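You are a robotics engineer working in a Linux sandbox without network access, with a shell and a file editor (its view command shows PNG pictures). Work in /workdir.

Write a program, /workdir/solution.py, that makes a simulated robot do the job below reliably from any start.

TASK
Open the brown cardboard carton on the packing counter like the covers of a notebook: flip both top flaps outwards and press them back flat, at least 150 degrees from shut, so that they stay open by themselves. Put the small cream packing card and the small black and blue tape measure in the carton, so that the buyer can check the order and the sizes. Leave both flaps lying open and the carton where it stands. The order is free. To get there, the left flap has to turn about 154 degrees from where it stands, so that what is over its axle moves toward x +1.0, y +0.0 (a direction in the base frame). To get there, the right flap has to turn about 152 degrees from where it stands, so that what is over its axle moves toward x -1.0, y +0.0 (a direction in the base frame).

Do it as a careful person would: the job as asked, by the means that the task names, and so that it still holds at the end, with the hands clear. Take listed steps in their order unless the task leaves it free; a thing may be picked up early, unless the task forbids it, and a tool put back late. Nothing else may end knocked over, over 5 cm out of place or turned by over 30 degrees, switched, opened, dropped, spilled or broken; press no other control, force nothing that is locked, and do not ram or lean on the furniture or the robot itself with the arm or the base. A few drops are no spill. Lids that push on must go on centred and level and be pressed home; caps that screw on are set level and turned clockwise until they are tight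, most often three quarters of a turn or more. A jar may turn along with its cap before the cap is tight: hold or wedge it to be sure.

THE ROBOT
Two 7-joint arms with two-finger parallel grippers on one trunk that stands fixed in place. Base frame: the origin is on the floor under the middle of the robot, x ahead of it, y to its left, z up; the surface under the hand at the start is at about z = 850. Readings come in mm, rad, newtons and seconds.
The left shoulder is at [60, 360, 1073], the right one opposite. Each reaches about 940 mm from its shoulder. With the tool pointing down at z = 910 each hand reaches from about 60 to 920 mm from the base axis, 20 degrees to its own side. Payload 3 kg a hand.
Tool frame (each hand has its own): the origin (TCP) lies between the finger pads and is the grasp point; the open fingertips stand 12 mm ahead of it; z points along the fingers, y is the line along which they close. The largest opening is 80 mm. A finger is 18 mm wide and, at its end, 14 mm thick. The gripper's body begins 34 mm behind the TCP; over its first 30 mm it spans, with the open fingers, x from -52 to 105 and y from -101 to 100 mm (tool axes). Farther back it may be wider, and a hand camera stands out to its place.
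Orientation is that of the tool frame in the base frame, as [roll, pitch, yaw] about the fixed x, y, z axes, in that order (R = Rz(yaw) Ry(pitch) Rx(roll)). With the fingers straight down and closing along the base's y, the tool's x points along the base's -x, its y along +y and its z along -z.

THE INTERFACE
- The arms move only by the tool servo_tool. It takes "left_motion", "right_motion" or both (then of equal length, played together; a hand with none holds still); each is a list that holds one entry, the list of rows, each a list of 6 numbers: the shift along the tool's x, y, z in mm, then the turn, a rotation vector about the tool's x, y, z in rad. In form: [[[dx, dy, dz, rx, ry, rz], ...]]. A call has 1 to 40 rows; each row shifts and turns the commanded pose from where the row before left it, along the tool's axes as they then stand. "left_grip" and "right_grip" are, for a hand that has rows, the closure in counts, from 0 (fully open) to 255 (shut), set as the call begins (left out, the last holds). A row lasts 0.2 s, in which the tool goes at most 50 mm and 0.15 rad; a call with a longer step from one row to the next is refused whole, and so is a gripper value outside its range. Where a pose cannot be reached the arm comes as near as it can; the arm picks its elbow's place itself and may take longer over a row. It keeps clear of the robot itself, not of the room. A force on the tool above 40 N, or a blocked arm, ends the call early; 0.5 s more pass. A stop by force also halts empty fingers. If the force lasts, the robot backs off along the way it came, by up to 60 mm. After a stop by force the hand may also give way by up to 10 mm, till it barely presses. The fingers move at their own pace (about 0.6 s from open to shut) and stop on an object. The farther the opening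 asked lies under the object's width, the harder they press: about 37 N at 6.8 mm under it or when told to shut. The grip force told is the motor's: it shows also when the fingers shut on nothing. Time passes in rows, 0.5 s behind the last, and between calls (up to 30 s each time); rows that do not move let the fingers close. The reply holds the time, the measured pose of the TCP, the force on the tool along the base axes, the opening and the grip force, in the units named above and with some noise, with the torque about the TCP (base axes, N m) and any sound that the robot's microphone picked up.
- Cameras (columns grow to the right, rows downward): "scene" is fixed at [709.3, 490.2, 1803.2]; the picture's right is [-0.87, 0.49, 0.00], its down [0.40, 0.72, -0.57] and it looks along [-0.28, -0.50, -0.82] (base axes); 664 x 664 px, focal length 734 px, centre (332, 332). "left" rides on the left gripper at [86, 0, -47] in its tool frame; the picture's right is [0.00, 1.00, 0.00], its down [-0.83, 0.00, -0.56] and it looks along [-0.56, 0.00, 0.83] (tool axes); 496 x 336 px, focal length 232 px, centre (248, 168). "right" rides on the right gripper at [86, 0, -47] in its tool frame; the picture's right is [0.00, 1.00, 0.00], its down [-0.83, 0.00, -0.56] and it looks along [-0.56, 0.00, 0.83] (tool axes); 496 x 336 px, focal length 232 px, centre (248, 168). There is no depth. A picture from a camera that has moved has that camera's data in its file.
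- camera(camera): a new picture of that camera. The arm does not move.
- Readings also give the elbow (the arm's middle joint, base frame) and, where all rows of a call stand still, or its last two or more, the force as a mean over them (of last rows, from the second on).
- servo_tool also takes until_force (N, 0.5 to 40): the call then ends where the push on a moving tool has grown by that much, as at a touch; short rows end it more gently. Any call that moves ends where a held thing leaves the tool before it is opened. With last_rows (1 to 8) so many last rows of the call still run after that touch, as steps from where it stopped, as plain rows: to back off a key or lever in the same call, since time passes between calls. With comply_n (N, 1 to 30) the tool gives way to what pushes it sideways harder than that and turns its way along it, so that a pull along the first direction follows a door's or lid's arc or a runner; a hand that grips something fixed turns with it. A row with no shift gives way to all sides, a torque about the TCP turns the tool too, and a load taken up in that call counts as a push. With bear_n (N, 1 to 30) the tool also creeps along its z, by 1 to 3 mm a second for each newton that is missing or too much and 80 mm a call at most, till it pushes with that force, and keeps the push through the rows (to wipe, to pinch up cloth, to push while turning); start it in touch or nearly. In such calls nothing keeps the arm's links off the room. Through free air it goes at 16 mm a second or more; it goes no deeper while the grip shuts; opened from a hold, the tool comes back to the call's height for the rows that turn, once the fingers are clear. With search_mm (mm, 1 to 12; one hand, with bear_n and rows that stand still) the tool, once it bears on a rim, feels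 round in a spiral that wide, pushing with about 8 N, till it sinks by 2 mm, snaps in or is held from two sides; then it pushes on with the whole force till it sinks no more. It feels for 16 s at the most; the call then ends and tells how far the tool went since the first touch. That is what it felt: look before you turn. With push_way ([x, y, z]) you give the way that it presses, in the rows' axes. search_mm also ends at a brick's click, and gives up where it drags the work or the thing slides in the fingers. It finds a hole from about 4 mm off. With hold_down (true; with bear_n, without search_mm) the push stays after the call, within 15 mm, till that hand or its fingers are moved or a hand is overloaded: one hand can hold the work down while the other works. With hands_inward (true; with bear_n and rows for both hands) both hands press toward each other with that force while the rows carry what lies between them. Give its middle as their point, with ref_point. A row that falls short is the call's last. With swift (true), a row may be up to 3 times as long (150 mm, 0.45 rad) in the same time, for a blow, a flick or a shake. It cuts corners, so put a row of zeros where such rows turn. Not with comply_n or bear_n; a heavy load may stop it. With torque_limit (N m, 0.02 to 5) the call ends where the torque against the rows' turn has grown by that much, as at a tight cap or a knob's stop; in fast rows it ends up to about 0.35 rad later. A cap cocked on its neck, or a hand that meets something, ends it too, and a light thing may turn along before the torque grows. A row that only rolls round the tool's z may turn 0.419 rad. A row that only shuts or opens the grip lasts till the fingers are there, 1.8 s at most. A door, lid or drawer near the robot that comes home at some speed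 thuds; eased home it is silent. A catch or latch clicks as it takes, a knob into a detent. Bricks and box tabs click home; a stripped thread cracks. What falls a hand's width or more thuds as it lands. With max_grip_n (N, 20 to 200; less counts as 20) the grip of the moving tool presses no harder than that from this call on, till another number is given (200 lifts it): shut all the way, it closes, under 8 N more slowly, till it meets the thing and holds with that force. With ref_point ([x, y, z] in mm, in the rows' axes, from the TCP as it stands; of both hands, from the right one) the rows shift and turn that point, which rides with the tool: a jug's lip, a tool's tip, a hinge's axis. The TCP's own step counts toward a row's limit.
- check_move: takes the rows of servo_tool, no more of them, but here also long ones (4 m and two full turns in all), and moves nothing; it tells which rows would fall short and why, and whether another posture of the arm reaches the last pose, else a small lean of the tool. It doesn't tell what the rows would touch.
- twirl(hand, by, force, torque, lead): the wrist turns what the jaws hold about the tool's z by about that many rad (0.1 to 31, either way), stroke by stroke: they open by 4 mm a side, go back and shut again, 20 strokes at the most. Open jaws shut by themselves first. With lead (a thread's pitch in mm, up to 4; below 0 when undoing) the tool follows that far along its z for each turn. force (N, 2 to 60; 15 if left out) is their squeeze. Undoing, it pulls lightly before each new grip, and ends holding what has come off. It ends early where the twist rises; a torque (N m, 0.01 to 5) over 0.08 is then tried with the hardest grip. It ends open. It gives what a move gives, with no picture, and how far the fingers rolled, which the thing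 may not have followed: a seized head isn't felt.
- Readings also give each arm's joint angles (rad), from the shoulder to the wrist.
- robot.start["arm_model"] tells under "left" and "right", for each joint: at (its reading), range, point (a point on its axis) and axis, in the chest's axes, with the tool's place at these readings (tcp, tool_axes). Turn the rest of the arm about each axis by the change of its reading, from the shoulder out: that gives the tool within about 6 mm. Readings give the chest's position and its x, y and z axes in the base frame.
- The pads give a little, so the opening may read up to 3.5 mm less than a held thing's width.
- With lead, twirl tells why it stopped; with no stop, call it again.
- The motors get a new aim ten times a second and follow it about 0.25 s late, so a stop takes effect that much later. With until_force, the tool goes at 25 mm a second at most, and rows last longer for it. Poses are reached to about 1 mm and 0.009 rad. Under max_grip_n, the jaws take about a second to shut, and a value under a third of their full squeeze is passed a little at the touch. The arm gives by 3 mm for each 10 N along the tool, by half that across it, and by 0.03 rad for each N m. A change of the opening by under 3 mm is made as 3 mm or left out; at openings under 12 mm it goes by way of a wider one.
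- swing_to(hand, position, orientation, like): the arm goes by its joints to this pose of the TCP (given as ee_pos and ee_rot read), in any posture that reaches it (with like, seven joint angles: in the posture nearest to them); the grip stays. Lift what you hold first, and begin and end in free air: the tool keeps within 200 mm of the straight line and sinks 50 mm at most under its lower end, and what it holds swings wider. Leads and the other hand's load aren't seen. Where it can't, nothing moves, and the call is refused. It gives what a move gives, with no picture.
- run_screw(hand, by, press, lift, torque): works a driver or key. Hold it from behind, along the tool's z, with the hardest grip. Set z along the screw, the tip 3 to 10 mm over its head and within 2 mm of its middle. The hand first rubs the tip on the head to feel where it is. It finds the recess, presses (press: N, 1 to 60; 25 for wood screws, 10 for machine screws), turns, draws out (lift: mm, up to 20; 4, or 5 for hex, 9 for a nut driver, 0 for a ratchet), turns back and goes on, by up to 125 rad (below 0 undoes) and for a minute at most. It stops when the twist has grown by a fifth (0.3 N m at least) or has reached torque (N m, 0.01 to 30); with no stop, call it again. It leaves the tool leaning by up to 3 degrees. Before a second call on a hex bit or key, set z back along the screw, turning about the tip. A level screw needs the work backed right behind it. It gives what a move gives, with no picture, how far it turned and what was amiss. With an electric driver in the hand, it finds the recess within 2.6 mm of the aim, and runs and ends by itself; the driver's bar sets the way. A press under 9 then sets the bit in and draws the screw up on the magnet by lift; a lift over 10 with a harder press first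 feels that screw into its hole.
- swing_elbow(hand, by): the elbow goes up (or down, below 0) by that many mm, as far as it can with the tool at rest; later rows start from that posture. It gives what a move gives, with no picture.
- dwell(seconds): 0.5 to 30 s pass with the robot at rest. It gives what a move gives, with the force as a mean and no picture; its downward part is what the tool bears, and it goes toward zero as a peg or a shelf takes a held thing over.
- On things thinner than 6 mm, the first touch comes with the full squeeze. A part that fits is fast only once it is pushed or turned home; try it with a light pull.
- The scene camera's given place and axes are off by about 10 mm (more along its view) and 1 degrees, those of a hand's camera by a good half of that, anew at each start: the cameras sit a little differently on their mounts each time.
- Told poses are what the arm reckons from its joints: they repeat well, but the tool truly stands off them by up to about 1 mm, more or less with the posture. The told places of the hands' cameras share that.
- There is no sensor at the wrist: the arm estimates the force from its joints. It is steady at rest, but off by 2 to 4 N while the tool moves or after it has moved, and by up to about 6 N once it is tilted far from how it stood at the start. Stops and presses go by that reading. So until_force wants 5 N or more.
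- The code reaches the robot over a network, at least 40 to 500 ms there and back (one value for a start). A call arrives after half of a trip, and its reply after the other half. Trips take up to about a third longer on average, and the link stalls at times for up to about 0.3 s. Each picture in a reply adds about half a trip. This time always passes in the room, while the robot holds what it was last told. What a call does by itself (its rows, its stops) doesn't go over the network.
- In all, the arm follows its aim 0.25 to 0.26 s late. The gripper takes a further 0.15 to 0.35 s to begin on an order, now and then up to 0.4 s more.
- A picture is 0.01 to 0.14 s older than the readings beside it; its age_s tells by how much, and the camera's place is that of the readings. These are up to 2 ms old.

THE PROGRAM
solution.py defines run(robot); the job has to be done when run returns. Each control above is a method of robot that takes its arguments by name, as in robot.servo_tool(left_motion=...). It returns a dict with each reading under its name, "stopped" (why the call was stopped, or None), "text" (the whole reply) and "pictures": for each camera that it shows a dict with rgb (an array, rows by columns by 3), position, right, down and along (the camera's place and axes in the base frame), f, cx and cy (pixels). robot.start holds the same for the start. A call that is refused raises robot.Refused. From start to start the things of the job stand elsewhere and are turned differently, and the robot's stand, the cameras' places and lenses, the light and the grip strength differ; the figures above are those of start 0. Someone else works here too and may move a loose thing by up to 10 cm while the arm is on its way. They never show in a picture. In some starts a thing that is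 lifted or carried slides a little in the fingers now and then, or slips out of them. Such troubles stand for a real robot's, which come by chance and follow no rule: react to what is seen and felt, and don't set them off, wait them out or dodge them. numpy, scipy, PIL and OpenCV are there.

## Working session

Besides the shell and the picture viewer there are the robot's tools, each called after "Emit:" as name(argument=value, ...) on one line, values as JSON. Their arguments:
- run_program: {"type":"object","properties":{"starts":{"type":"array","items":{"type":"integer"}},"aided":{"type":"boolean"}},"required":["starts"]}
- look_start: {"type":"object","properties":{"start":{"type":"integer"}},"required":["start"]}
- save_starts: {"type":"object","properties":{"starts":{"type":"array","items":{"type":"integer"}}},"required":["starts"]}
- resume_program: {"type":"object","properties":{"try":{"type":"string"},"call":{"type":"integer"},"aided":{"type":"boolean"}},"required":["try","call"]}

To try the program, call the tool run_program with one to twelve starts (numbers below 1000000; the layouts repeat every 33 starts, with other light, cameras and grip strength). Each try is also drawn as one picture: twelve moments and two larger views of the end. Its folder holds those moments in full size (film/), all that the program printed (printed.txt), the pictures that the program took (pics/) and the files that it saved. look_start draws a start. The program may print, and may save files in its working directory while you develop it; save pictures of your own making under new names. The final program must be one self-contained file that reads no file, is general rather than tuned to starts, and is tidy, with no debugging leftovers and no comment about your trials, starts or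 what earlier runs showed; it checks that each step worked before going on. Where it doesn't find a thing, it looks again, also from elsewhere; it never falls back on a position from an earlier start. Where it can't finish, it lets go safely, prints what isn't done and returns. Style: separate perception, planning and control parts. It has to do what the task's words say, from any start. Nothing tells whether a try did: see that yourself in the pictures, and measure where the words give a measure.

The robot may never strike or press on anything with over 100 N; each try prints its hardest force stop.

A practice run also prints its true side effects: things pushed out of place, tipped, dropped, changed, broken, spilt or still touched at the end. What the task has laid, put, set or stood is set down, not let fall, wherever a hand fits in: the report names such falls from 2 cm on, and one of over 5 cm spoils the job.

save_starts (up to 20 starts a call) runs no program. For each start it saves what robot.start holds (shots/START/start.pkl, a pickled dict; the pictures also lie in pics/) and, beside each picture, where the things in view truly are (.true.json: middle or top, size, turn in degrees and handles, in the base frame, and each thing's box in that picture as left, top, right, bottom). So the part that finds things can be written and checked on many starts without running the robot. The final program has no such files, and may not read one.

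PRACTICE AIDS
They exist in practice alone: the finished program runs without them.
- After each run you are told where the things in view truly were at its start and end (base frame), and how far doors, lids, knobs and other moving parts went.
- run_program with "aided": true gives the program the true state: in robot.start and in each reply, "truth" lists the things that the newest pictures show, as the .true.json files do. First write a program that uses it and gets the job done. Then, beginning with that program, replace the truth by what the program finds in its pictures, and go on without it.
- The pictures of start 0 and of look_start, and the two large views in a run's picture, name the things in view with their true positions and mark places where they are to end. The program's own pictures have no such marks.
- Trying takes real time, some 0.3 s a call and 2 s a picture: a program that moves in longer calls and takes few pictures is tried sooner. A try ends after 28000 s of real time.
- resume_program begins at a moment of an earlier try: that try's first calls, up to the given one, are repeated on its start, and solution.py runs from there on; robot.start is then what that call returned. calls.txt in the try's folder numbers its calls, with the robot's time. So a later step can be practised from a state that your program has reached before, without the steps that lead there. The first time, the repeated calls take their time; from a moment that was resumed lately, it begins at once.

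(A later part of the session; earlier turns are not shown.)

```bash
cd /workdir; cat dev/src/11_things.py
```

```text
def warmth(view):
    """High on cardboard and on the card; linear in the colours, so that blur does not shift its edges."""
    return view.colour[..., 1] - view.colour[..., 2]


def cardboard(view):
    red, green, blue = np.moveaxis(view.colour, 2, 0)
    return ramp((red - blue) / (red + 0.12), 0.12, 0.5) * ramp((green - blue) / (red + 0.12), 0.02, 0.1)


def unlettered(image):
    return cv2.morphologyEx(image, cv2.MORPH_CLOSE, np.ones((5, 5)))


def cream(view):
    red, green, blue = np.moveaxis(view.colour, 2, 0)
    yellowish = ramp((green - blue) / (green + 0.05), 0.015, 0.06) * ramp(blue / (red + 0.01), 0.55, 0.7)
    return unlettered(yellowish * ramp(green, 0.35, 0.55))


def card_tone(view, card):
    """High on a card that lies about here; low on the white counter, and on the darker floor of its own hue."""
    green = view.colour[..., 1]
    paper = np.clip(np.percentile(sample(green, view.project(patch(card.hull())[None])), 75), 0.6, 1.2)
    return 1.6 * unlettered((np.maximum(warmth(view), 0) + 0.03) * ramp(green / paper, 0.5, 0.85))


def lettering(view, card):
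    """High all over the written part of a card that lies about here; it shows even where glare takes the colour."""
    size = int(20 * view.pixels_per_mm(card.middle)) | 1
    paper = cv2.morphologyEx(view.colour, cv2.MORPH_CLOSE, np.ones((size // 3 + 1,) * 2))
    bright = cv2.erode(paper[..., 1], np.ones((3, 3)))
    ink = ramp(paper[..., 2] - view.colour[..., 2], 0.03, 0.1) * ramp(bright, 0.8, 0.95)
    return cv2.morphologyEx(ink, cv2.MORPH_CLOSE, cv2.getStructuringElement(cv2.MORPH_ELLIPSE, (size, size)))


def shaded_cream(view):
    """High on the card even in the carton's shade, where the cardboard is dark brown."""
    red, green, blue = np.moveaxis(view.colour, 2, 0)
    pale = ramp(blue / (red + 0.02), 0.45, 0.6) * ramp(green / (red + 0.02), 0.7, 0.8)
    return pale * ramp(blue / (red + 0.02), 0.97, 0.9) * ramp(green, 0.08, 0.14)


def yellow(view):
    red, green, blue = np.moveaxis(view.colour, 2, 0)
    return ramp(green / (red + 0.02), 0.72, 0.78) * ramp(blue / (red + 0.02), 0.65, 0.45)


def black_or_blue(view):
    red, _, blue = np.moveaxis(view.colour, 2, 0)
    return ramp(red, 0.7, 0.2) * ramp((red - blue) / (red + 0.12), 0.35, 0.15)


def grey_or_blue(view):
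    """High on the tape measure in the carton's shade, where all else is brown, red or yellow."""
    red, _, blue = np.moveaxis(view.colour, 2, 0)
    return ramp(red, 0.6, 0.4) * ramp(blue / (red + 0.01), 0.65, 0.8)


def blueness(view):
    red, _, blue = np.moveaxis(view.colour, 2, 0)
    return ramp((blue - red) / (blue + 0.1), 0.15, 0.35)


def silhouette(view, hull):
    """Points along the outline of a convex body, as weights on its corners, and the outline's normals there."""
    pixels = view.project(hull)
    ring = cv2.convexHull(pixels.astype(np.float32), returnPoints=False)[:, 0]
    corners, weights, normals = np.eye(len(hull)), [], []
    for i, j in zip(ring, np.roll(ring, -1)):
        fewest = np.sqrt(np.linalg.norm(hull[j] - hull[i]))
        count = int(np.clip(np.linalg.norm(pixels[j] - pixels[i]) / 8, fewest, 3 * fewest))
        part = (np.arange(count)[:, None] + 0.5) / count
        weights.append((1 - part) * corners[i] + part * corners[j])
        normals.append(np.tile(unit(pixels[j] - pixels[i] + 1e-9)[::-1] * [1, -1], (count, 1)))
    return np.concatenate(weights), np.concatenate(normals)


def across_outline(view, image, points, normals, steps):
    """The image at these steps (in pixels) out from each point of an outline, and which points are in view."""
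    lines = view.project(points)[:, None] + normals[:, None] * steps[:, None]
    return sample(image, lines), sample(view.clear, lines).min(1) > 0.99


def stands_out(views, images, hull, margin, shifts=np.zeros((1, 3))):
    """For each shift of a body: by how much the images are higher just inside of its outline than just outside."""
    total, count = 0.0, 10
    for view, image in zip(views, images):
        weights, normals = silhouette(view, hull)
        steps = np.array([-1, 1]) * max(margin * view.pixels_per_mm(hull.mean(0)), 2.0)
        points = (weights @ hull + shifts[:, None]).reshape(-1, 3)
        values, seen = across_outline(view, image, points, np.tile(normals, (len(shifts), 1)), steps)
        total = total + ((values[:, 0] - values[:, 1]) * seen).reshape(len(shifts), -1).sum(1)
        count = count + seen.reshape(len(shifts), -1).sum(1)
    return total / count


def edge_offsets(view, image, points, normals, reach):
    """How far out from each point the image falls off, whether it does, and whether the point is in view."""
    reach = np.ceil(max(reach * view.pixels_per_mm(points.mean(0)), 2.0))
    steps = np.arange(-reach - 2, reach + 2.1, 0.5)
    profile, seen = across_outline(view, image, points, normals, steps)
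    fall = profile[:, :-8] - profile[:, 8:]
    best = np.argmax(fall * (1 - 0.2 * np.abs(steps[4:-4]) / reach), axis=1)
    window = profile[np.arange(len(points))[:, None], best[:, None] + np.arange(9)]
    drops = np.maximum(window[:, :-1] - window[:, 1:], 0) + 1e-6
    offsets = steps[best] + drops @ (np.arange(8) + 0.5) * 0.5 / drops.sum(1)
    return offsets, seen & (window[:, 0] - window[:, -1] > np.maximum(0.35 * window[:, 0], 0.03)), seen


def fit_outline(views, images, guess, spreads, hulls_of, reaches, fewest=30):
    """Change the fields of `guess` that `spreads` names, till its outline lies on the images' edges.

    Gives the result and the share of its outline's points in view (`fewest` at least) that lie on an edge.
    """
    first, spread = np.array([getattr(guess, name) for name in spreads]), np.array(list(spreads.values()))

    def model(scaled):
        return replace(guess, **dict(zip(spreads, first + scaled * spread)))

    def misses(scaled, targets):
        hulls = hulls_of(model(scaled))
        return np.concatenate([scaled] + [np.sum((view.project(weights @ hulls[part]) - pixels) * normals, axis=1)
                                          for view, part, weights, pixels, normals in targets])

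    scaled = np.zeros(len(spreads))
    for reach in reaches:
        targets, in_view = [], 0
        for (view, image), (part, hull) in itertools.product(zip(views, images), enumerate(hulls_of(model(scaled)))):
            weights, normals = silhouette(view, hull)
            offsets, found, seen = edge_offsets(view, image, weights @ hull, normals, reach)
            pixels = view.project(weights @ hull) + offsets[:, None] * normals
            targets.append((view, part, weights[found], pixels[found], normals[found]))
            in_view += seen.sum()
        scaled = least_squares(misses, scaled, args=(targets,), loss="cauchy", f_scale=reach / 5).x
    tolerance = max(1.5, 3.0 * max(view.pixels_per_mm(hulls_of(guess)[0].mean(0)) for view in views))
    return model(scaled), np.sum(np.abs(misses(scaled, targets)[len(spreads):]) < tolerance) / max(in_view, fewest)


def level_grid(low, high, pitch, z):
    x, y = np.meshgrid(np.arange(low[0], high[0], pitch), np.arange(low[1], high[1], pitch), indexing="ij")
    return np.stack([x, y, np.full(x.shape, z)], axis=-1)


def blobs(views, images, low, high, z, least_width):
    """The patches that the images agree on at a height, each as x, y, short side, long side, yaw of the short side."""
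    pitch = 3.0
    grid = level_grid(low, high, pitch, z)
    total, count = 0.0, 0.0
    for view, image in zip(views, images):
        pixels = view.project(grid)
        seen = sample(view.clear, pixels) > 0.99
        total, count = total + sample(image, pixels) * seen, count + seen
    mask = ndimage.binary_closing(total > 0.55 * np.maximum(count, 1), iterations=3)
    labels, number = ndimage.label(ndimage.binary_opening(mask, iterations=int(least_width / pitch / 2)))
    result = []
    for label in range(1, number + 1):
        (x, y), (a, b), angle = cv2.minAreaRect(grid[labels == label][:, :2].astype(np.float32))
        result.append((x, y, min(a, b), max(a, b), folded(deg(angle) + (np.pi / 2 if a > b else 0))))
    return result


def best_fit(fits, least_support):
    thing, support = max(fits, key=lambda fit: fit[1], default=(None, 0.0))
    return thing if support > least_support else None


def colour_share(views, colour, points, if_hidden):
    """How much of what the views show of these points has a colour."""
    coloured, seen = 3.0 * if_hidden, 3.0
    for view in views:
        pixels = view.project(points[None])
        clear = sample(view.clear, pixels)
        coloured, seen = coloured + np.sum(clear * (sample(colour(view), pixels) > 0.3)), seen + clear.sum()
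    return coloured / seen


def fit_carton(views, guess):
    """One view cannot tell the flaps' angles well, so it leaves them as they are."""
    images, spreads = [warmth(view) for view in views], {"x": 30, "y": 30, "yaw": 0.2}
    if len(views) > 1:
        spreads.update(plus_angle=0.3, minus_angle=0.3)
        for side in (-1, 1):
            angles = np.append(guess.angle(side), deg(np.arange(0, 171, 5)))
            flaps = [guess.with_angle(side, angle).flap(side) for angle in angles]
            scores = np.concatenate([stands_out(views, images, flap, 8.0) for flap in flaps])
            if scores.max() > max(1.3 * scores[0], 0.08):
                guess = guess.with_angle(side, angles[scores.argmax()])
    carton, support = fit_outline(views, images, guess, spreads, lambda carton: carton.hulls()[1:], (16, 8, 4, 4))
    brown = min(colour_share(views, cardboard, patch(carton.flap(side), 30.0), 1) for side in (-1, 1))
    return carton, support * min(brown / 0.6, 1.0)


def brown_patches(views):
    patches = blobs(views, [cardboard(view) for view in views], (100, -700), (1150, 800), HINGE + 8, 40)
    return sorted((patch for patch in patches if patch[3] > 250), key=lambda patch: -patch[2] * patch[3])


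def find_carton(views, scene=None, last=None):
    """The carton with its flaps' angles: near where it was last seen, or else wherever it stands."""
    carton = best_fit([fit_carton(views, last)], 0.55) if last else None
    if carton or len(views) < 2:
        return carton
    guesses = []
    for x, y, _, _, yaw in brown_patches(views):
        yaws = (last.yaw, last.yaw + folded(yaw - last.yaw)) if last else (yaw,)
        shifts = np.arange(-1.5, 1.6, 0.25) * FLAP_WIDTH if last else (0,)
        guesses += [Carton(*(np.array([x, y]) + shift * heading(yaw)[:2]), yaw, 0.2, 0.2)
                    for yaw, shift in itertools.product(yaws, shifts)]
    return best_fit([fit_carton(views, guess) for guess in guesses], 0.55)


def places(views, scene):
    """Where a loose thing may lie, as views, corners and height: in or on the carton, and on the counter."""
    middle = scene.carton.middle[:2]
    around = [view.without(scene.carton.hulls()) for view in views]
    return [(views, middle - 300, middle + 300, SHIRTS), (around, (scene.edge, -900), (scene.wall, 900), TOP)]


def fit_card(views, images, guess, hull_of=Card.hull):
    spreads = {"x": 30, "y": 30, "yaw": 0.3}
    card, support = fit_outline(views, images, guess, spreads, lambda card: [hull_of(card)], (18, 9, 4, 4))
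    return replace(card, yaw=folded(card.yaw)), support


def fit_lying_card(views, guess, carton):
    if guess.level == SHIRTS:
        return fit_card(views, [cream(view) for view in views], guess, lambda card: carton.draped(card.hull()))
    fits = [fit_card(views, [card_tone(view, guess) for view in views], guess)]
    if fits[0][1] < 0.6:
        fits.append(fit_card(views, [lettering(view, guess) for view in views], guess, partial(Card.hull, margin=6)))
    return max(fits, key=lambda fit: fit[1])


def card_guesses(views, low, high, level):
    patches = blobs(views, [cream(view) for view in views], low, high, level, 25)
    return [Card(x, y, yaw, level) for x, y, short, long, yaw in patches if 70 < long < 170 and short < 110]


def search_card(views, scene):
    for some, low, high, level in places(views, scene):
        for guess in card_guesses(some, low, high, level):
            if scene.carton.bears(guess) if level == SHIRTS else not scene.carton.holds(guess):
                card, support = fit_lying_card(some, guess, scene.carton)
                if max(colour_share([view], cream, patch(card.hull()), 0) for view in some) > 0.45:
                    yield card, support


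def search_ends(views, carton, ends, colour, length, faces):
    """Places between the shirts and an end wall, each with how much more of a colour it shows than the rest there.

    A face is `length` long, and reaches from its low edge to its high one, which are given along the carton and up.
    """
    across = np.arange(-108, 109, 4.0)
    for view in views:
        image = colour(view)
        for end, face in itertools.product(ends, faces):
            points = np.array([[carton.point(part, end * along, FLOOR + up) for part in across]
                               for along, up in np.linspace(*face, 5)])
            pixels = view.project(points)
            entry = end * carton.local(view.on_level(pixels, SHIRTS + 4))[..., 1]
            seen = sample(view.clear, pixels) * (entry > SHIRTS_HALF_LENGTH + 2) * (entry < HALF_LENGTH - 7)
            shown = sample(image, pixels) * seen
            for middle in across[np.abs(across) < HALF_WIDTH - length / 2]:
                within = np.abs(across - middle) < length / 2
                score = shown[:, within].sum() / max(seen[:, within].sum(), 2.2 * within.sum())
                score -= (shown[:, ~within].sum() + 1) / (seen[:, ~within].sum() + 2)
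                yield carton.point(middle, end * END_PLACE, 0)[:2], score


def standing_cards(views, scene):
    """In an end of the carton, the card leans on the wall, stands upright, or leans on the shirts."""
    faces = [((160, 28), (174, 58)), ((155, 35), (159, 70)), ((150, 35), (141, 65))]
    for place, score in search_ends(views, scene.carton, scene.free_ends("tape"), shaded_cream, CARD_LENGTH, faces):
        yield Card(*place, scene.carton.yaw + np.pi / 2, FLOOR), score


def card_near(views, scene, place):
    return best_fit([fit_lying_card(views, place, scene.carton)], 0.6)


def find_card(views, scene, last=None):
    """The card: near where it is expected, or else wherever it is, even if glare hides it in most of the views."""
    standing = best_fit(standing_cards(views, scene), 0.5)
    return (last and (standing if last.level == FLOOR else card_near(views, scene, last))
            or best_fit(search_card(views, scene), 0.5)
            or best_fit([fit for view in views for fit in search_card([view], scene)], 0.65)
            or standing)


def find_held_card(view, pose):
    """The corners, in the tool frame, of the card in the fingers of a hand at this pose; or None."""
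    between_pads = Pose(pose.position, np.roll(pose.axes, 1, axis=1))
    views = [view.without(pose.placed(hand_corners(SHUT))).within(between_pads)]
    guesses = [replace(guess, yaw=guess.yaw + twist) for guess in card_guesses(views, (-100, -170), (170, 170), 0.0)
               for twist in deg([0, -25, 25, 90])]
    fits = [fit_card(views, [cream(view)], guess) for guess in guesses]
    card = best_fit([fit for fit in fits if fit[0].gaps(np.zeros((1, 3))) < 15], 0.6)
    return card and np.roll(card.hull(), -1, axis=1)


def fit_tape(views, images, guess):
    spreads = {"x": 30, "y": 30, "yaw": 0.5}
    return fit_outline(views, images, guess, spreads, lambda tape: [tape.hull()], (8, 5, 4, 4), fewest=20)


def shows_blue(views, tape):
    points = tape.middle + (tape.hull() - tape.middle) * np.linspace(0.1, 1, 10)[:, None, None]
    return max(sample(blueness(view), view.project(points)).mean() for view in views) > 0.02


def best_outline(views, images, seed):
    """The place near a seed, and the yaw, at which the tape measure's outline stands out the most."""
    shifts = level_grid((-30, -30), (31, 31), 5.0, 0.0).reshape(-1, 3)
    tapes = [replace(seed, yaw=yaw) for yaw in deg(np.arange(0, 180 if seed.upright else 360, 15))]
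    scores = np.array([stands_out(views, images, tape.hull(), 5.0, shifts) for tape in tapes])
    tape, shift = np.unravel_index(scores.argmax(), scores.shape)
    return replace(tapes[tape], x=seed.x + shifts[shift, 0], y=seed.y + shifts[shift, 1])


def standing_tapes(views, scene):
    """In an end of the carton, the round top of the tape measure shows."""
    ends, top = scene.free_ends("card"), ((152, 60), (172, 60))
    for place, score in search_ends(views, scene.carton, ends, grey_or_blue, TAPE_LENGTH - 10, [top]):
        yield Tape(*place, scene.carton.yaw, FLOOR, True), score


def search_tape(views, scene, last):
    """The tape measure on the counter or on the shirts: near where it is expected, or else wherever it is."""
    images, found = [black_or_blue(view) for view in views], []
    solid = [ramp(image, 0.1, 0.7) for image in images]

    def showing(tape, masked):
        hidden = [scene.carton.may_hide(tape.middle, view.position) for view in views]
        return [part if hide else view for view, part, hide in zip(views, masked, hidden)]

    for masked, low, high, level in places(views, scene):
        seeds = []
        for upright in (True, False):
            patches = blobs(masked, solid, low, high, Tape(0, 0, 0, level, upright).middle[2], 15)
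            seeds += [Tape(x, y, yaw, level, upright) for x, y, _, long, yaw in patches if 35 < long < 130]
        seeds = [seed for seed in seeds if shows_blue(masked, seed)]
        if last and last.level == level:
            if tape := best_fit([fit_tape(showing(last, masked), images, last)], 0.8):
                return tape
            seeds += [replace(last, upright=upright) for upright in (True, False)]
        for seed in seeds:
            some = showing(seed, masked)
            tape, support = fit_tape(some, images, best_outline(some, images, seed))
            found.append((tape, support * stands_out(some, images, tape.hull(), 4.0)[0]))
    tape, known = best_fit(found, 0.22), scene.known("tape")
    # From afar, standing and lying may look alike; but it cannot have fallen over without moving.
    unmoved = tape and known and len(views) > 1 and np.hypot(tape.x - known.x, tape.y - known.y) < 25
    return known if unmoved else tape


def find_tape(views, scene, last=None):
    standing = best_fit(standing_tapes(views, scene), 0.65)
    return last and last.level == FLOOR and standing or search_tape(views, scene, last) or standing


def find_bottle(views, scene, last=None):
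    """The bottle, if it stands upright: by its yellow cap."""
    images = [yellow(view) for view in views]
    patches = blobs(views, images, (scene.edge, -900), (scene.wall, 900), Bottle(0, 0).middle[2], 12)
    fits = [fit_outline(views, [warmth(view) for view in views], Bottle(x, y), {"x": 20, "y": 20},
                        lambda bottle: [bottle.hull()], (12, 6, 3)) for x, y, _, long, _ in patches if long < 110]
    return best_fit([fit for fit in fits if stands_out(views, images, fit[0].hull(), 5.0) > 0.35], 0.5)


FINDERS = {"carton": find_carton, "tape": find_tape, "card": find_card, "bottle": find_bottle}
```

View /workdir/runs/083_start330/pics/000_scene.png

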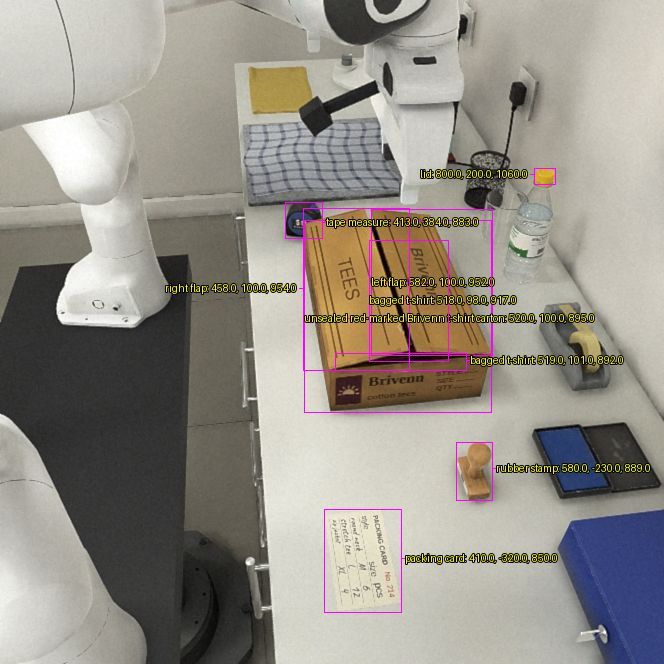

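```bash
cd /workdir; grep -n -E "put_tape|SETBACK|find_tape|plan " runs/078_start294/log.txt | cut -c1-200 | head -50; echo; grep -n -E "put_tape|SETBACK|find_tape" runs/075_start270/log.txt | cut -c1-200 | head -50; ls runs/078_start294
```

```text
4:    [3] find_tape 12 [636.  200.3 883.5] 79 True 10.3s
6:    plan left [ 842.8   70.7 1091.5] z [0.81, -0.3, -0.5] cost 3 room 40 open 80 41.0s
9:    plan left [ 843.    70.9 1091.5] z [0.81, -0.3, -0.5] cost 3 room 40 open 80 1.1s
23:    [8] find_tape 2 [635.5 200.8 883.5] 80 True 0.4s
27:    plan right [ 614.5 -121.  1081.4] z [0.5, -0.07, -0.87] cost 43 room 40 open 0 22.0s
30:    plan right [ 615.3 -120.2 1081.4] z [0.5, -0.07, -0.87] cost 43 room 40 open 0 1.5s
41:    [13] find_tape 2 [635.7 200.8 883.5] 80 True 0.3s
45:    plan right [ 648.8 -161.2 1066. ] z [-0.5, 0.07, -0.87] cost 46 room 40 open 0 9.2s
48:    plan right [ 648.6 -160.7 1066. ] z [-0.5, 0.07, -0.87] cost 46 room 40 open 0 1.6s
59:    [18] find_tape 2 [635.5 201.  883.5] 83 True 0.2s
62:put_tape
63:    plan left [651.  199.1 965.4] z [-0.21, 0.03, -0.98] cost 93 room 37 open 80 10.5s
65:    [21] find_tape 1 [635.  200.9 883.5] 82 True 0.1s
66:    plan left [650.4 198.6 965.4] z [-0.21, 0.03, -0.98] cost 93 room 37 open 80 10.9s
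69:    [22] find_tape 1 [635.8 200.7 883.5] 81 True 0.0s
72:    plan left [ 650.3   33.2 1036. ] z [0.03, 0.21, -0.98] cost 36 room 10 open 80 1.5s
74:  SETBACK it has slipped out of the fingers
78:    [24] find_tape 2 [650.  163.5 883.5] 65 True 0.5s
81:put_tape
82:    plan right [626.8 174.5 966.5] z [0.31, -0.15, -0.94] cost 166 room 6 open 80 10.5s
84:    [27] find_tape 1 [650.8 163.5 883.5] 64 True 0.0s
85:    plan right [627.8 174.8 966.5] z [0.31, -0.15, -0.94] cost 165 room 6 open 80 9.2s
88:    [28] find_tape 1 [651.  163.7 883.5] 64 True 0.0s
132:  SETBACK there is no room for the hand, or no arm reaches
138:    [30] find_tape 2 [650.5 162.7 883.5] 66 True 0.3s
141:put_tape
142:    plan left [627.2 173.3 966.5] z [0.31, -0.14, -0.94] cost 184 room 5 open 80 8.3s
144:    [33] find_tape 1 [650.7 162.9 883.5] 64 True 0.0s
145:    plan left [627.7 174.2 966.5] z [0.31, -0.15, -0.94] cost 195 room 5 open 80 7.2s
148:    [34] find_tape 1 [652.2 161.2 883.5] 68 True 0.1s
151:  SETBACK it has slipped out of the fingers
156:    [36] find_tape 2 [611.6 196.6 866. ] 108 False 0.6s
159:put_tape
160:    plan left [611.6 196.6 942. ] z [-0.0, 0.0, -1.0] cost 292 room 40 open 80 4.4s
162:    [39] find_tape 1 [548.8 221.3 866. ] 106 False 0.3s
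163:    plan left [548.8 221.3 942. ] z [-0.0, 0.0, -1.0] cost 299 room 40 open 80 5.4s
165:    [40] find_tape 1 [549.2 221.  866. ] 108 False 0.0s
166:    plan left [549.2 221.  942. ] z [-0.0, 0.0, -1.0] cost 297 room 40 open 80 5.3s
169:    [41] find_tape 1 [548.4 219.9 866. ] 110 False 0.0s
172:    plan left [ 584.5  -29.3 1016. ] z [0.0, 0.0, -1.0] cost 294 room 34 open 80 1.0s
178:    [42] find_tape 1 [584.2 -29.4 945. ] 170 False 0.0s
183:    [44] find_tape 2 [584.7 -31.4 945. ] 173 False 0.1s
187:    plan right [ 362.7 -545.9  939.4] z [0.71, 0.5, -0.5] cost 31 room 23 open 80 8.2s
188:    plan right [ 528.2 -471.9  968.4] z [-0.26, 0.0, -0.97] cost 16 room 31 open 80 0.9s
191:    plan right [ 528.4 -470.4  968.4] z [-0.26, -0.0, -0.97] cost 16 room 32 open 80 1.5s
200:    plan right [ 460.5 -485.7  969.4] z [-0.5, 0.0, -0.87] cost 0 room 29 open 80 1.0s
203:    plan right [ 460.5 -485.6  969.4] z [-0.5, 0.0, -0.87] cost 0 room 29 open 80 0.9s
212:    plan right [ 431.9 -488.7  969.4] z [-0.5, -0.0, -0.87] cost 0 room 33 open 80 0.8s
215:    plan right [ 432.1 -488.6  969.4] z [-0.5, -0.0, -0.87] cost 0 room 33 open 80 0.8s
224:    plan right [ 364.5 -545.9  939.4] z [0.71, 0.5, -0.5] cost 27 room 22 open 80 1.0s

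4:    [3] find_tape 12 [633.5 372.7 883.5] 66 True 10.2s
20:    [6] find_tape 2 [632.8 373.1 883.5] 67 True 0.1s
23:put_tape
26:    [9] find_tape 1 [632.4 373.9 883.5] 64 True 0.0s
30:    [10] find_tape 1 [631.2 373.7 883.5] 60 True 0.2s
33:  SETBACK it has slipped out of the fingers
38:    [12] find_tape 2 [666.3 359.5 866. ] 260 False 1.7s
41:put_tape
44:    [15] find_tape 1 [667.7 361.2 866. ] 261 False 0.1s
48:    [16] find_tape 1 [666.  359.4 866. ] 261 False 0.1s
53:  SETBACK it has slipped out of the fingers
57:    [18] find_tape 2 [674.6 291.2 866. ] 261 False 0.7s
60:put_tape
63:    [21] find_tape 1 [675.3 292.4 866. ] 260 False 0.1s
67:    [22] find_tape 1 [674.2 290.8 866. ] 260 False 0.0s
76:    [23] find_tape 1 [533.   42.6 945. ] 255 False 0.1s
81:    [25] find_tape 2 [533.   42.8 945. ] 257 False 0.1s
99:    [30] find_tape 2 [532.5  41.9 945. ] 256 False 0.1s
151:    [43] find_tape 2 [532.5  41.9 945. ] 256 False 0.6s
calls.txt
film
film.png
log.txt
pics
printed.txt
rec.pkl
solution.py
```

Emit:
run_program(starts=[299,317,297,298,306,313])

```text
start 299: the program ran to its end; ended at 286 s after 154 calls; force stops 0; side effects: none; picture: runs/084_start299/film.png
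truly, at the start (base frame, mm): left flap middle [582.0, 50.0, 952.0], turned to 10.8 degrees (shut 0.0, open 170.0); right flap middle [458.0, 50.0, 954.0], turned to 12.9 degrees (shut 0.0, open 170.0); packing card middle [410.0, -370.0, 850.0], turned -90.0 degrees; unsealed red-marked Brivenn t-shirt carton middle [520.0, 50.0, 895.0], turned -180.0 degrees; tape measure middle [469.0, 274.0, 883.0], turned 171.0 degrees; lid middle [800.0, 150.0, 1060.0], turned -90.0 degrees; bagged t-shirt middle [518.0, 48.0, 917.0]; bagged t-shirt middle [519.0, 51.0, 892.0]; rubber stamp middle [580.0, -280.0, 889.0], turned -90.0 degrees; bagged t-shirt middle [520.0, 53.0, 867.0]; water bottle middle [800.0, 150.0, 956.0], turned -90.0 degrees; ink pad middle [760.0, -270.0, 858.0], turned -90.0 degrees; tape dispenser middle [810.0, -70.0, 886.0], turned -90.0 degrees; tumbler middle [800.0, 270.0, 896.0], turned -90.0 degrees
truly, at the end (base frame, mm): left flap middle [697.0, 51.0, 954.0], turned to 166.5 degrees (shut 0.0, open 170.0); right flap middle [347.0, 51.0, 952.0], turned to 168.7 degrees (shut 0.0, open 170.0); packing card middle [529.0, -114.0, 888.0], turned 0.0 degrees; unsealed red-marked Brivenn t-shirt carton middle [522.0, 51.0, 895.0], turned -180.0 degrees; tape measure middle [522.0, 214.0, 887.0], turned 0.0 degrees; rubber stamp middle [580.0, -280.0, 889.0], turned -90.0 degrees
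truly, parts that move: left flap turns from 0 (shut) to 170 (open) degrees: 10.8 at the start, 2.6 to 166.5 on the way, 166.5 at the end; right flap turns from 0 (shut) to 170 (open) degrees: 12.9 at the start, 12.9 to 168.7 on the way, 168.7 at the end; cash box key turns from 0 (shut) to 90 (open) degrees: 0 at the start, 0 to 0 on the way, 0 at the end; cash box lid turns from 0 (shut) to 105 (open) degrees: -0 at the start, -0 to -0 on the way, -0 at the end; top packing counter drawer slides from 0 (shut) to 488 (open) mm: 0 at the start, 0 to 0 on the way, 0 at the end
put the tape measure in: the tape is not where it was
Done.

start 317: the program ran to its end; ended at 232 s after 117 calls; force stops 0; side effects: none; picture: runs/084_start317/film.png
truly, at the start (base frame, mm): left flap middle [572.0, 121.0, 952.0], turned to 10.8 degrees (shut 0.0, open 170.0); right flap middle [453.0, 85.0, 954.0], turned to 12.9 degrees (shut 0.0, open 170.0); packing card middle [410.0, -370.0, 850.0], turned -90.0 degrees; unsealed red-marked Brivenn t-shirt carton middle [513.0, 103.0, 895.0], turned -163.0 degrees; tape measure middle [530.0, 385.0, 883.0], turned 165.0 degrees; lid middle [800.0, 150.0, 1060.0], turned -90.0 degrees; rubber stamp middle [580.0, -280.0, 889.0], turned -90.0 degrees; iron plug middle [885.0, 490.0, 1050.0], turned -90.0 degrees; ink pad middle [760.0, -270.0, 858.0], turned -90.0 degrees; bagged t-shirt middle [512.0, 101.0, 917.0]; water bottle middle [800.0, 150.0, 956.0], turned -90.0 degrees; pen pot middle [810.0, 410.0, 899.0], turned -90.0 degrees; tape dispenser middle [810.0, -70.0, 886.0], turned -90.0 degrees; tumbler middle [800.0, 270.0, 896.0], turned -90.0 degrees; bagged t-shirt middle [512.0, 104.0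, 892.0]; cash box lid middle [741.0, -510.0, 913.0], turned to -0.0 degrees (shut 0.0, open 105.0)
truly, at the end (base frame, mm): left flap middle [682.0, 154.0, 954.0], turned to 166.5 degrees (shut 0.0, open 170.0); right flap middle [347.0, 53.0, 953.0], turned to 168.1 degrees (shut 0.0, open 170.0); packing card middle [555.0, -45.0, 892.0], turned 18.0 degrees; unsealed red-marked Brivenn t-shirt carton middle [515.0, 104.0, 895.0], turned -163.0 degrees; tape measure middle [467.0, 260.0, 887.0], turned 17.0 degrees
truly, parts that move: left flap turns from 0 (shut) to 170 (open) degrees: 10.8 at the start, 1.8 to 166.5 on the way, 166.5 at the end; right flap turns from 0 (shut) to 170 (open) degrees: 12.9 at the start, 12.9 to 168.1 on the way, 168.1 at the end; cash box lid turns from 0 (shut) to 105 (open) degrees: -0 at the start, -0 to -0 on the way, -0 at the end; cash box key turns from 0 (shut) to 90 (open) degrees: 0 at the start, 0 to 0 on the way, 0 at the end; iron heat dial turns from 0 (shut) to 270 (open) degrees: 0 at the start, 0 to 0 on the way, 0 at the end; top packing counter drawer slides from 0 (shut) to 488 (open) mm: 0 at the start, 0 to 0 on the way, 0 at the end
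Done.

start 297: the program ran to its end; ended at 244 s after 118 calls; force stops 0; side effects: none; picture: runs/084_start297/film.png
truly, at the start (base frame, mm): left flap middle [582.0, 100.0, 952.0], turned to 10.8 degrees (shut 0.0, open 170.0); right flap middle [458.0, 100.0, 954.0], turned to 12.9 degrees (shut 0.0, open 170.0); packing card middle [410.0, -320.0, 850.0], turned -90.0 degrees; unsealed red-marked Brivenn t-shirt carton middle [520.0, 100.0, 895.0], turned -180.0 degrees; tape measure middle [413.0, 384.0, 883.0], turned -16.0 degrees; rubber stamp middle [580.0, -230.0, 889.0], turned -90.0 degrees; bagged t-shirt middle [518.0, 98.0, 917.0]; bagged t-shirt middle [519.0, 101.0, 892.0]; bagged t-shirt middle [520.0, 103.0, 867.0]; lid middle [800.0, 200.0, 1060.0], turned -90.0 degrees; ink pad middle [760.0, -220.0, 858.0], turned -90.0 degrees
truly, at the end (base frame, mm): left flap middle [695.0, 100.0, 955.0], turned to 165.8 degrees (shut 0.0, open 170.0); right flap middle [345.0, 100.0, 953.0], turned to 167.9 degrees (shut 0.0, open 170.0); packing card middle [486.0, -65.0, 888.0], turned 0.0 degrees; unsealed red-marked Brivenn t-shirt carton middle [520.0, 100.0, 895.0], turned 180.0 degrees; tape measure middle [519.0, 264.0, 887.0], turned 0.0 degrees; rubber stamp middle [580.0, -230.0, 889.0], turned -90.0 degrees
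truly, parts that move: left flap turns from 0 (shut) to 170 (open) degrees: 10.8 at the start, 2.6 to 165.8 on the way, 165.8 at the end; right flap turns from 0 (shut) to 170 (open) degrees: 12.9 at the start, 12.9 to 167.9 on the way, 167.9 at the end; cash box key turns from 0 (shut) to 90 (open) degrees: 0 at the start, 0 to 0 on the way, 0 at the end; cash box lid turns from 0 (shut) to 105 (open) degrees: -0 at the start, -0 to -0 on the way, -0 at the end; top packing counter drawer slides from 0 (shut) to 488 (open) mm: 0 at the start, 0 to 0 on the way, 0 at the end
Done.

start 298: the program ran to its end; ended at 480 s after 307 calls; force stops 0; side effects: tape measure on the floor; tape measure was dropped, not set down; tape measure was let fall 90 cm into its place; picture: runs/084_start298/film.png
truly, at the start (base frame, mm): left flap middle [599.0, 110.0, 952.0], turned to 10.8 degrees (shut 0.0, open 170.0); right flap middle [475.0, 102.0, 954.0], turned to 12.9 degrees (shut 0.0, open 170.0); packing card middle [410.0, -320.0, 850.0], turned -90.0 degrees; unsealed red-marked Brivenn t-shirt carton middle [537.0, 106.0, 895.0], turned -176.0 degrees; tape measure middle [332.0, 260.0, 883.0], turned 47.0 degrees; rubber stamp middle [580.0, -230.0, 889.0], turned -90.0 degrees; bagged t-shirt middle [535.0, 104.0, 917.0]; bagged t-shirt middle [536.0, 107.0, 892.0]; lid middle [800.0, 200.0, 1060.0], turned -90.0 degrees; ink pad middle [760.0, -220.0, 858.0], turned -90.0 degrees; bagged t-shirt middle [537.0, 109.0, 867.0]; tape dispenser middle [810.0, -20.0, 886.0], turned -90.0 degrees
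truly, at the end (base frame, mm): left flap middle [709.0, 117.0, 951.0], turned to 170.0 degrees (shut 0.0, open 170.0); right flap middle [360.0, 95.0, 955.0], turned to 165.5 degrees (shut 0.0, open 170.0); packing card middle [570.0, -58.0, 889.0], turned 4.0 degrees; unsealed red-marked Brivenn t-shirt carton middle [534.0, 106.0, 895.0], turned -176.0 degrees; rubber stamp middle [580.0, -230.0, 889.0], turned -90.0 degrees
truly, parts that move: left flap turns from 0 (shut) to 170 (open) degrees: 10.8 at the start, 10.8 to 170 on the way, 170 at the end; right flap turns from 0 (shut) to 170 (open) degrees: 12.9 at the start, -0 to 165.5 on the way, 165.5 at the end; cash box key turns from 0 (shut) to 90 (open) degrees: 0 at the start, 0 to 0 on the way, 0 at the end; cash box lid turns from 0 (shut) to 105 (open) degrees: -0 at the start, -0 to -0 on the way, -0 at the end; iron heat dial turns from 0 (shut) to 270 (open) degrees: 0 at the start, 0 to 0 on the way, 0 at the end; top packing counter drawer slides from 0 (shut) to 488 (open) mm: 0 at the start, 0 to 0 on the way, 0 at the end
put the tape measure in: it has slipped out of the fingers
put the tape measure in: the tape is not in sight
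put the tape measure in: the tape is not in sight
put the tape measure in: the tape is not in sight
put the tape measure in: the tape is not in sight
put the tape measure in: the tape is not in sight
put the tape measure in: the tape is not in sight
put the tape measure in: the tape is not in sight
Not done: put the tape measure in

start 306: the program ran to its end; ended at 229 s after 129 calls; force stops 0; side effects: none; picture: runs/084_start306/film.png
truly, at the start (base frame, mm): left flap middle [570.0, 160.0, 952.0], turned to 10.8 degrees (shut 0.0, open 170.0); right flap middle [452.0, 120.0, 954.0], turned to 12.9 degrees (shut 0.0, open 170.0); packing card middle [410.0, -270.0, 850.0], turned -90.0 degrees; unsealed red-marked Brivenn t-shirt carton middle [511.0, 140.0, 895.0], turned -161.0 degrees; tape measure middle [523.0, 477.0, 883.0], turned 178.0 degrees; lid middle [800.0, 250.0, 1060.0], turned -90.0 degrees; rubber stamp middle [580.0, -180.0, 889.0], turned -90.0 degrees; ink pad middle [760.0, -170.0, 858.0], turned -90.0 degrees; bagged t-shirt middle [510.0, 137.0, 917.0]; water bottle middle [800.0, 250.0, 956.0], turned -90.0 degrees; tape dispenser middle [810.0, 30.0, 886.0], turned -90.0 degrees; bagged t-shirt middle [510.0, 140.0, 892.0]; tumbler middle [800.0, 370.0, 896.0], turned -90.0 degrees; cash box lid middle [741.0, -410.0, 913.0], turned to -0.0 degrees (shut 0.0, open 105.0); cash box key middle [656.0, -409.0, 886.0], turned to 0.0 degrees (shut 0.0, open 90.0); bagged t-shirt middle [510.0, 143.0, 867.0]
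truly, at the end (base frame, mm): left flap middle [679.0, 197.0, 954.0], turned to 167.0 degrees (shut 0.0, open 170.0); right flap middle [347.0, 85.0, 952.0], turned to 169.3 degrees (shut 0.0, open 170.0); packing card middle [535.0, -26.0, 888.0], turned 19.0 degrees; unsealed red-marked Brivenn t-shirt carton middle [513.0, 141.0, 895.0], turned -161.0 degrees; tape measure middle [461.0, 294.0, 887.0], turned -163.0 degrees; rubber stamp middle [580.0, -180.0, 889.0], turned -90.0 degrees
truly, parts that move: left flap turns from 0 (shut) to 170 (open) degrees: 10.8 at the start, 2.1 to 167 on the way, 167 at the end; right flap turns from 0 (shut) to 170 (open) degrees: 12.9 at the start, 12.9 to 169.3 on the way, 169.3 at the end; cash box lid turns from 0 (shut) to 105 (open) degrees: -0 at the start, -0 to -0 on the way, -0 at the end; cash box key turns from 0 (shut) to 90 (open) degrees: 0 at the start, 0 to 0 on the way, 0 at the end; top packing counter drawer slides from 0 (shut) to 488 (open) mm: 0 at the start, 0 to 0 on the way, 0 at the end
Done.

start 313: the program ran to its end; ended at 245 s after 117 calls; force stops 0; side effects: none; picture: runs/084_start313/film.png
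truly, at the start (base frame, mm): left flap middle [641.0, 59.0, 952.0], turned to 10.8 degrees (shut 0.0, open 170.0); right flap middle [517.0, 59.0, 954.0], turned to 12.9 degrees (shut 0.0, open 170.0); packing card middle [460.0, -270.0, 850.0], turned -90.0 degrees; unsealed red-marked Brivenn t-shirt carton middle [579.0, 59.0, 895.0], turned -180.0 degrees; tape measure middle [406.0, 469.0, 883.0], turned 2.0 degrees; rubber stamp middle [630.0, -180.0, 889.0], turned -90.0 degrees; lid middle [850.0, 250.0, 1060.0], turned -90.0 degrees; bagged t-shirt middle [577.0, 57.0, 917.0]; bagged t-shirt middle [578.0, 60.0, 892.0]; ink pad middle [810.0, -170.0, 858.0], turned -90.0 degrees; bagged t-shirt middle [579.0, 62.0, 867.0]; cash box key middle [706.0, -409.0, 886.0], turned to 0.0 degrees (shut 0.0, open 90.0); cash box lid middle [791.0, -410.0, 913.0], turned to -0.0 degrees (shut 0.0, open 105.0); water bottle middle [850.0, 250.0, 956.0], turned -90.0 degrees
truly, at the end (base frame, mm): left flap middle [754.0, 60.0, 955.0], turned to 166.1 degrees (shut 0.0, open 170.0); right flap middle [404.0, 58.0, 953.0], turned to 167.4 degrees (shut 0.0, open 170.0); packing card middle [605.0, -107.0, 889.0], turned 0.0 degrees; unsealed red-marked Brivenn t-shirt carton middle [579.0, 59.0, 895.0], turned -180.0 degrees; tape measure middle [577.0, 222.0, 887.0], turned 1.0 degrees; lid middle [850.0, 250.0, 1060.0], turned -90.0 degrees; rubber stamp middle [630.0, -180.0, 889.0], turned -90.0 degrees
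truly, parts that move: left flap turns from 0 (shut) to 170 (open) degrees: 10.8 at the start, 3.1 to 166.1 on the way, 166.1 at the end; right flap turns from 0 (shut) to 170 (open) degrees: 12.9 at the start, 12.9 to 167.4 on the way, 167.4 at the end; cash box key turns from 0 (shut) to 90 (open) degrees: 0 at the start, 0 to 0 on the way, 0 at the end; cash box lid turns from 0 (shut) to 105 (open) degrees: -0 at the start, -0 to -0 on the way, -0 at the end; top packing counter drawer slides from 0 (shut) to 488 (open) mm: 0 at the start, 0 to 0 on the way, 0 at the end
Done.
```

```bash
cd /workdir; python3 dev/scan.py 084 | cut -c1-250; sed -n 1,45p runs/084_start298/log.txt | cut -c1-260
```

```text
084_start297 L0 F-1l c36 r40 | F1r c33 r40 | Tl c81 r10 | Cr c129 r4
084_start298 L1 F1r c37 r40 | Tr c377 r29!it has slipped out of the fi | F-1l c36 r40 sw1 | T c0 r99 q1=2.0!the tape is not in sight | T c0 r99 sw2!the tape is not in sight | T c0 r99!the tape is not in sight | Cr c134 r6 | T c0 r99!the tape is not i
084_start299 L2 F-1l c38 r40 | F1r c34 r40 | Tl c142 r7!the tape is not where it was | Tl c120 r10 | Cr c114 r6
084_start306 L9 F-1l c41 r40 | F1l c32 r40 | Tl c78 r10 | Cr c140 r6
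084_start313 L16 F-1l c37 r40 | F1r c37 r40 | Tl c88 r10 | Cr c136 r6
084_start317 L20 F-1l c42 r40 | F1l c31 r40 | Tl c110 r10 | Cr c139 r6
    [0] find_carton 12 [537.5 105.8   3.6   9.3  13.1] 2.3s
    [1] find_bottle 12 [799.2 198.9] true None 0.6s
    [2] find_card 12 [ 410.1 -320.1  850.5] -0  4.4s
    [3] find_tape 12 [332.7 260.4 883.5] 48 True 22.6s
open_flap 1
    plan right [ 520.7  104.8 1080.7] z [0.5, 0.03, -0.87] cost 37 room 40 open 0 16.2s
      #17  50.7 r 22 [ 521.2  104.4 1080.3] F [-1.5, 1.8, 0.8] w 0.0 q [ 0.8  0.2  0.1  2.  -0.6  0.7 -2. ] ez 1372.0 
    [4] find_carton 1 [537.  106.3   3.4   9.3  13.1] 0.1s
    plan right [ 520.2  105.3 1080.7] z [0.5, 0.03, -0.87] cost 37 room 40 open 0 0.8s
      #20  52.5 r 1 [ 520.3  105.5 1080.5] F [-0.2, 2.4, 0.6] w 0.0 q [ 0.8  0.2  0.1  2.  -0.6  0.7 -2. ] ez 1372.0 
      #21  53.8 r 3 [521.4 105.1 994.1] F [-1.0, 1.2, 0.4] w 0.0 q [ 0.8  0.3  0.   2.  -0.4  0.7 -2.1] ez 1351.1 
      #22  56.1 r 8 [521.6 105.3 958.3] F [0.3, 0.7, 1.0] w 0.0 q [ 0.8  0.3  0.   2.  -0.5  0.6 -2. ] ez 1342.0 
      #23  57.4 r 3 [536.1 106.3 957.6] F [-2.9, 0.4, 0.9] w 0.0 q [ 0.8  0.4  0.   1.9 -0.4  0.6 -2.1] ez 1336.0 
      #24  62.0 r 20 [708.8 116.3 986.2] F [-1.4, -0.2, 0.7] w 0.0 q [ 0.8  0.7 -0.2  1.5 -0.8  0.4 -1.8] ez 1268.0 
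      #25  64.3 r 4 [714.7 117.  971.6] F [-1.0, 0.5, 0.8] w 0.0 q [ 0.8  0.7 -0.2  1.5 -0.9  0.4 -1.8] ez 1258.0 
      #26  65.5 r 3 [ 715.   116.6 1061.1] F [-1.1, 1.4, 0.0] w 0.0 q [ 0.7  0.6 -0.1  1.5 -0.8  0.5 -2. ] ez 1289.0 
      #28  71.0 r 22 [ 452.3 -190.4 1294.5] F [-0.2, 1.2, 0.5] w 0.0 q [ 0.7 -0.4 -0.3  1.9  0.   1.7 -0.5] ez 1397.0 
take_stock
    [5] find_carton 2 [541.1 106.1   3.6 166.4   1.5] 0.2s
    [6] find_tape 2 [333.  261.5 883.5] 48 True 0.1s
    [7] find_card 2 [ 410.  -320.   850.5] -0  0.1s
    [8] find_bottle 2 [799.7 196.5] true None 0.2s
put_tape
    plan right [313.8 278.6 962.5] z [0.26, -0.23, -0.94] cost 377 room 29 open 80 8.0s
      #32  85.3 r 18 [315.  278.4 961.9] F [-0.6, 1.4, -0.8] w 80.0 q [ 1.2  0.6  0.1  1.4 -0.4  1.3 -1. ] ez 1281.1 
    [9] find_tape 1 [332.  260.5 883.5] 46 True 0.1s
    plan right [313.4 278.2 962.5] z [0.25, -0.24, -0.94] cost 377 room 31 open 80 6.2s
      #35  90.3 r 1 [313.7 278.1 963. ] F [-1.0, 0.8, -0.6] w 80.0 q [ 1.2  0.6  0.1  1.4 -0.4  1.3 -0.9] ez 1280.0 
      #36  94.0 r 6 [331.4 260.1 891.7] F [0.8, 2.8, 0.2] w 80.0 q [ 1.1  0.7  0.1  1.5 -0.4  1.1 -0.9] ez 1267.0 
    [10] find_tape 1 [331.9 260.6 883.5] 47 True 0.5s
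      #38  97.4 r 3 [331.7 260.6 892.1] F [0.8, 3.2, -0.2] w 71.2 q [ 1.1  0.7  0.1  1.5 -0.4  1.1 -0.9] ez 1266.0 
      #39  99.4 r 6 [313.2 278.2 962.1] F [1.0, 0.8, 0.8] w 21.3 q [ 1.2  0.6  0.2  1.4 -0.4  1.3 -0.9] ez 1280.0 stopped in row 6 (right hand): the held thing left the tool; the commanded pose is now the measured one
  SETBACK it has slipped out of the fingers
      #40 101.5 r 7 [ 308.   282.9 1041.3] F [0.4, 1.7, -1.8] w 0.0 q [ 1.2  0.6  0.2  1.3 -0.4  1.4 -1. ] ez 1292.0 
      #42 105.9 r 18 [ 456.6 -191.6 1293.9] F [0.6, 1.3, 1.9] w 0.0 q [ 0.7 -0.4 -0.2  1.9  0.   1.7 -0.5] ez 1397.1 
take_stock
    [11] find_carton 2 [541.1 105.8   3.6 166.4   1.5] 0.1s
    [12] find_tape 2 None 0.5s
    [13] find_card 2 [ 410.4 -320.4  850.5] 0  0.1s
    [14] find_bottle 2 [800.2 195.7] true None 0.1s
      #45 109.8 l 9 [ 399.   315.8 1201. ] F [1.1, 3.1, 4.2] w 0.0 q [-0.2 -0.2  0.2  2.   0.2  2.1 -0. ] ez 1399.0 
    [15] find_tape 9 None 8.3s
      #59 130.3 l 10 [ 399.6  205.7 1200.8] F [-1.9, 0.6, 4.1] w 0.0 q [-0.1 -0.1  0.4  1.9  0.1  2.1  0.4] ez 1397.2 
    [16] find_tape 9 None 5.0s
      #73 150.3 l 10 [ 494.2  259.7 1194. ] F [-1.7, 1.7, 3.7] w 0.0 q [-0.2  0.3  0.4  1.4  0.1  2.3  0.3] ez 1354.9 
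```

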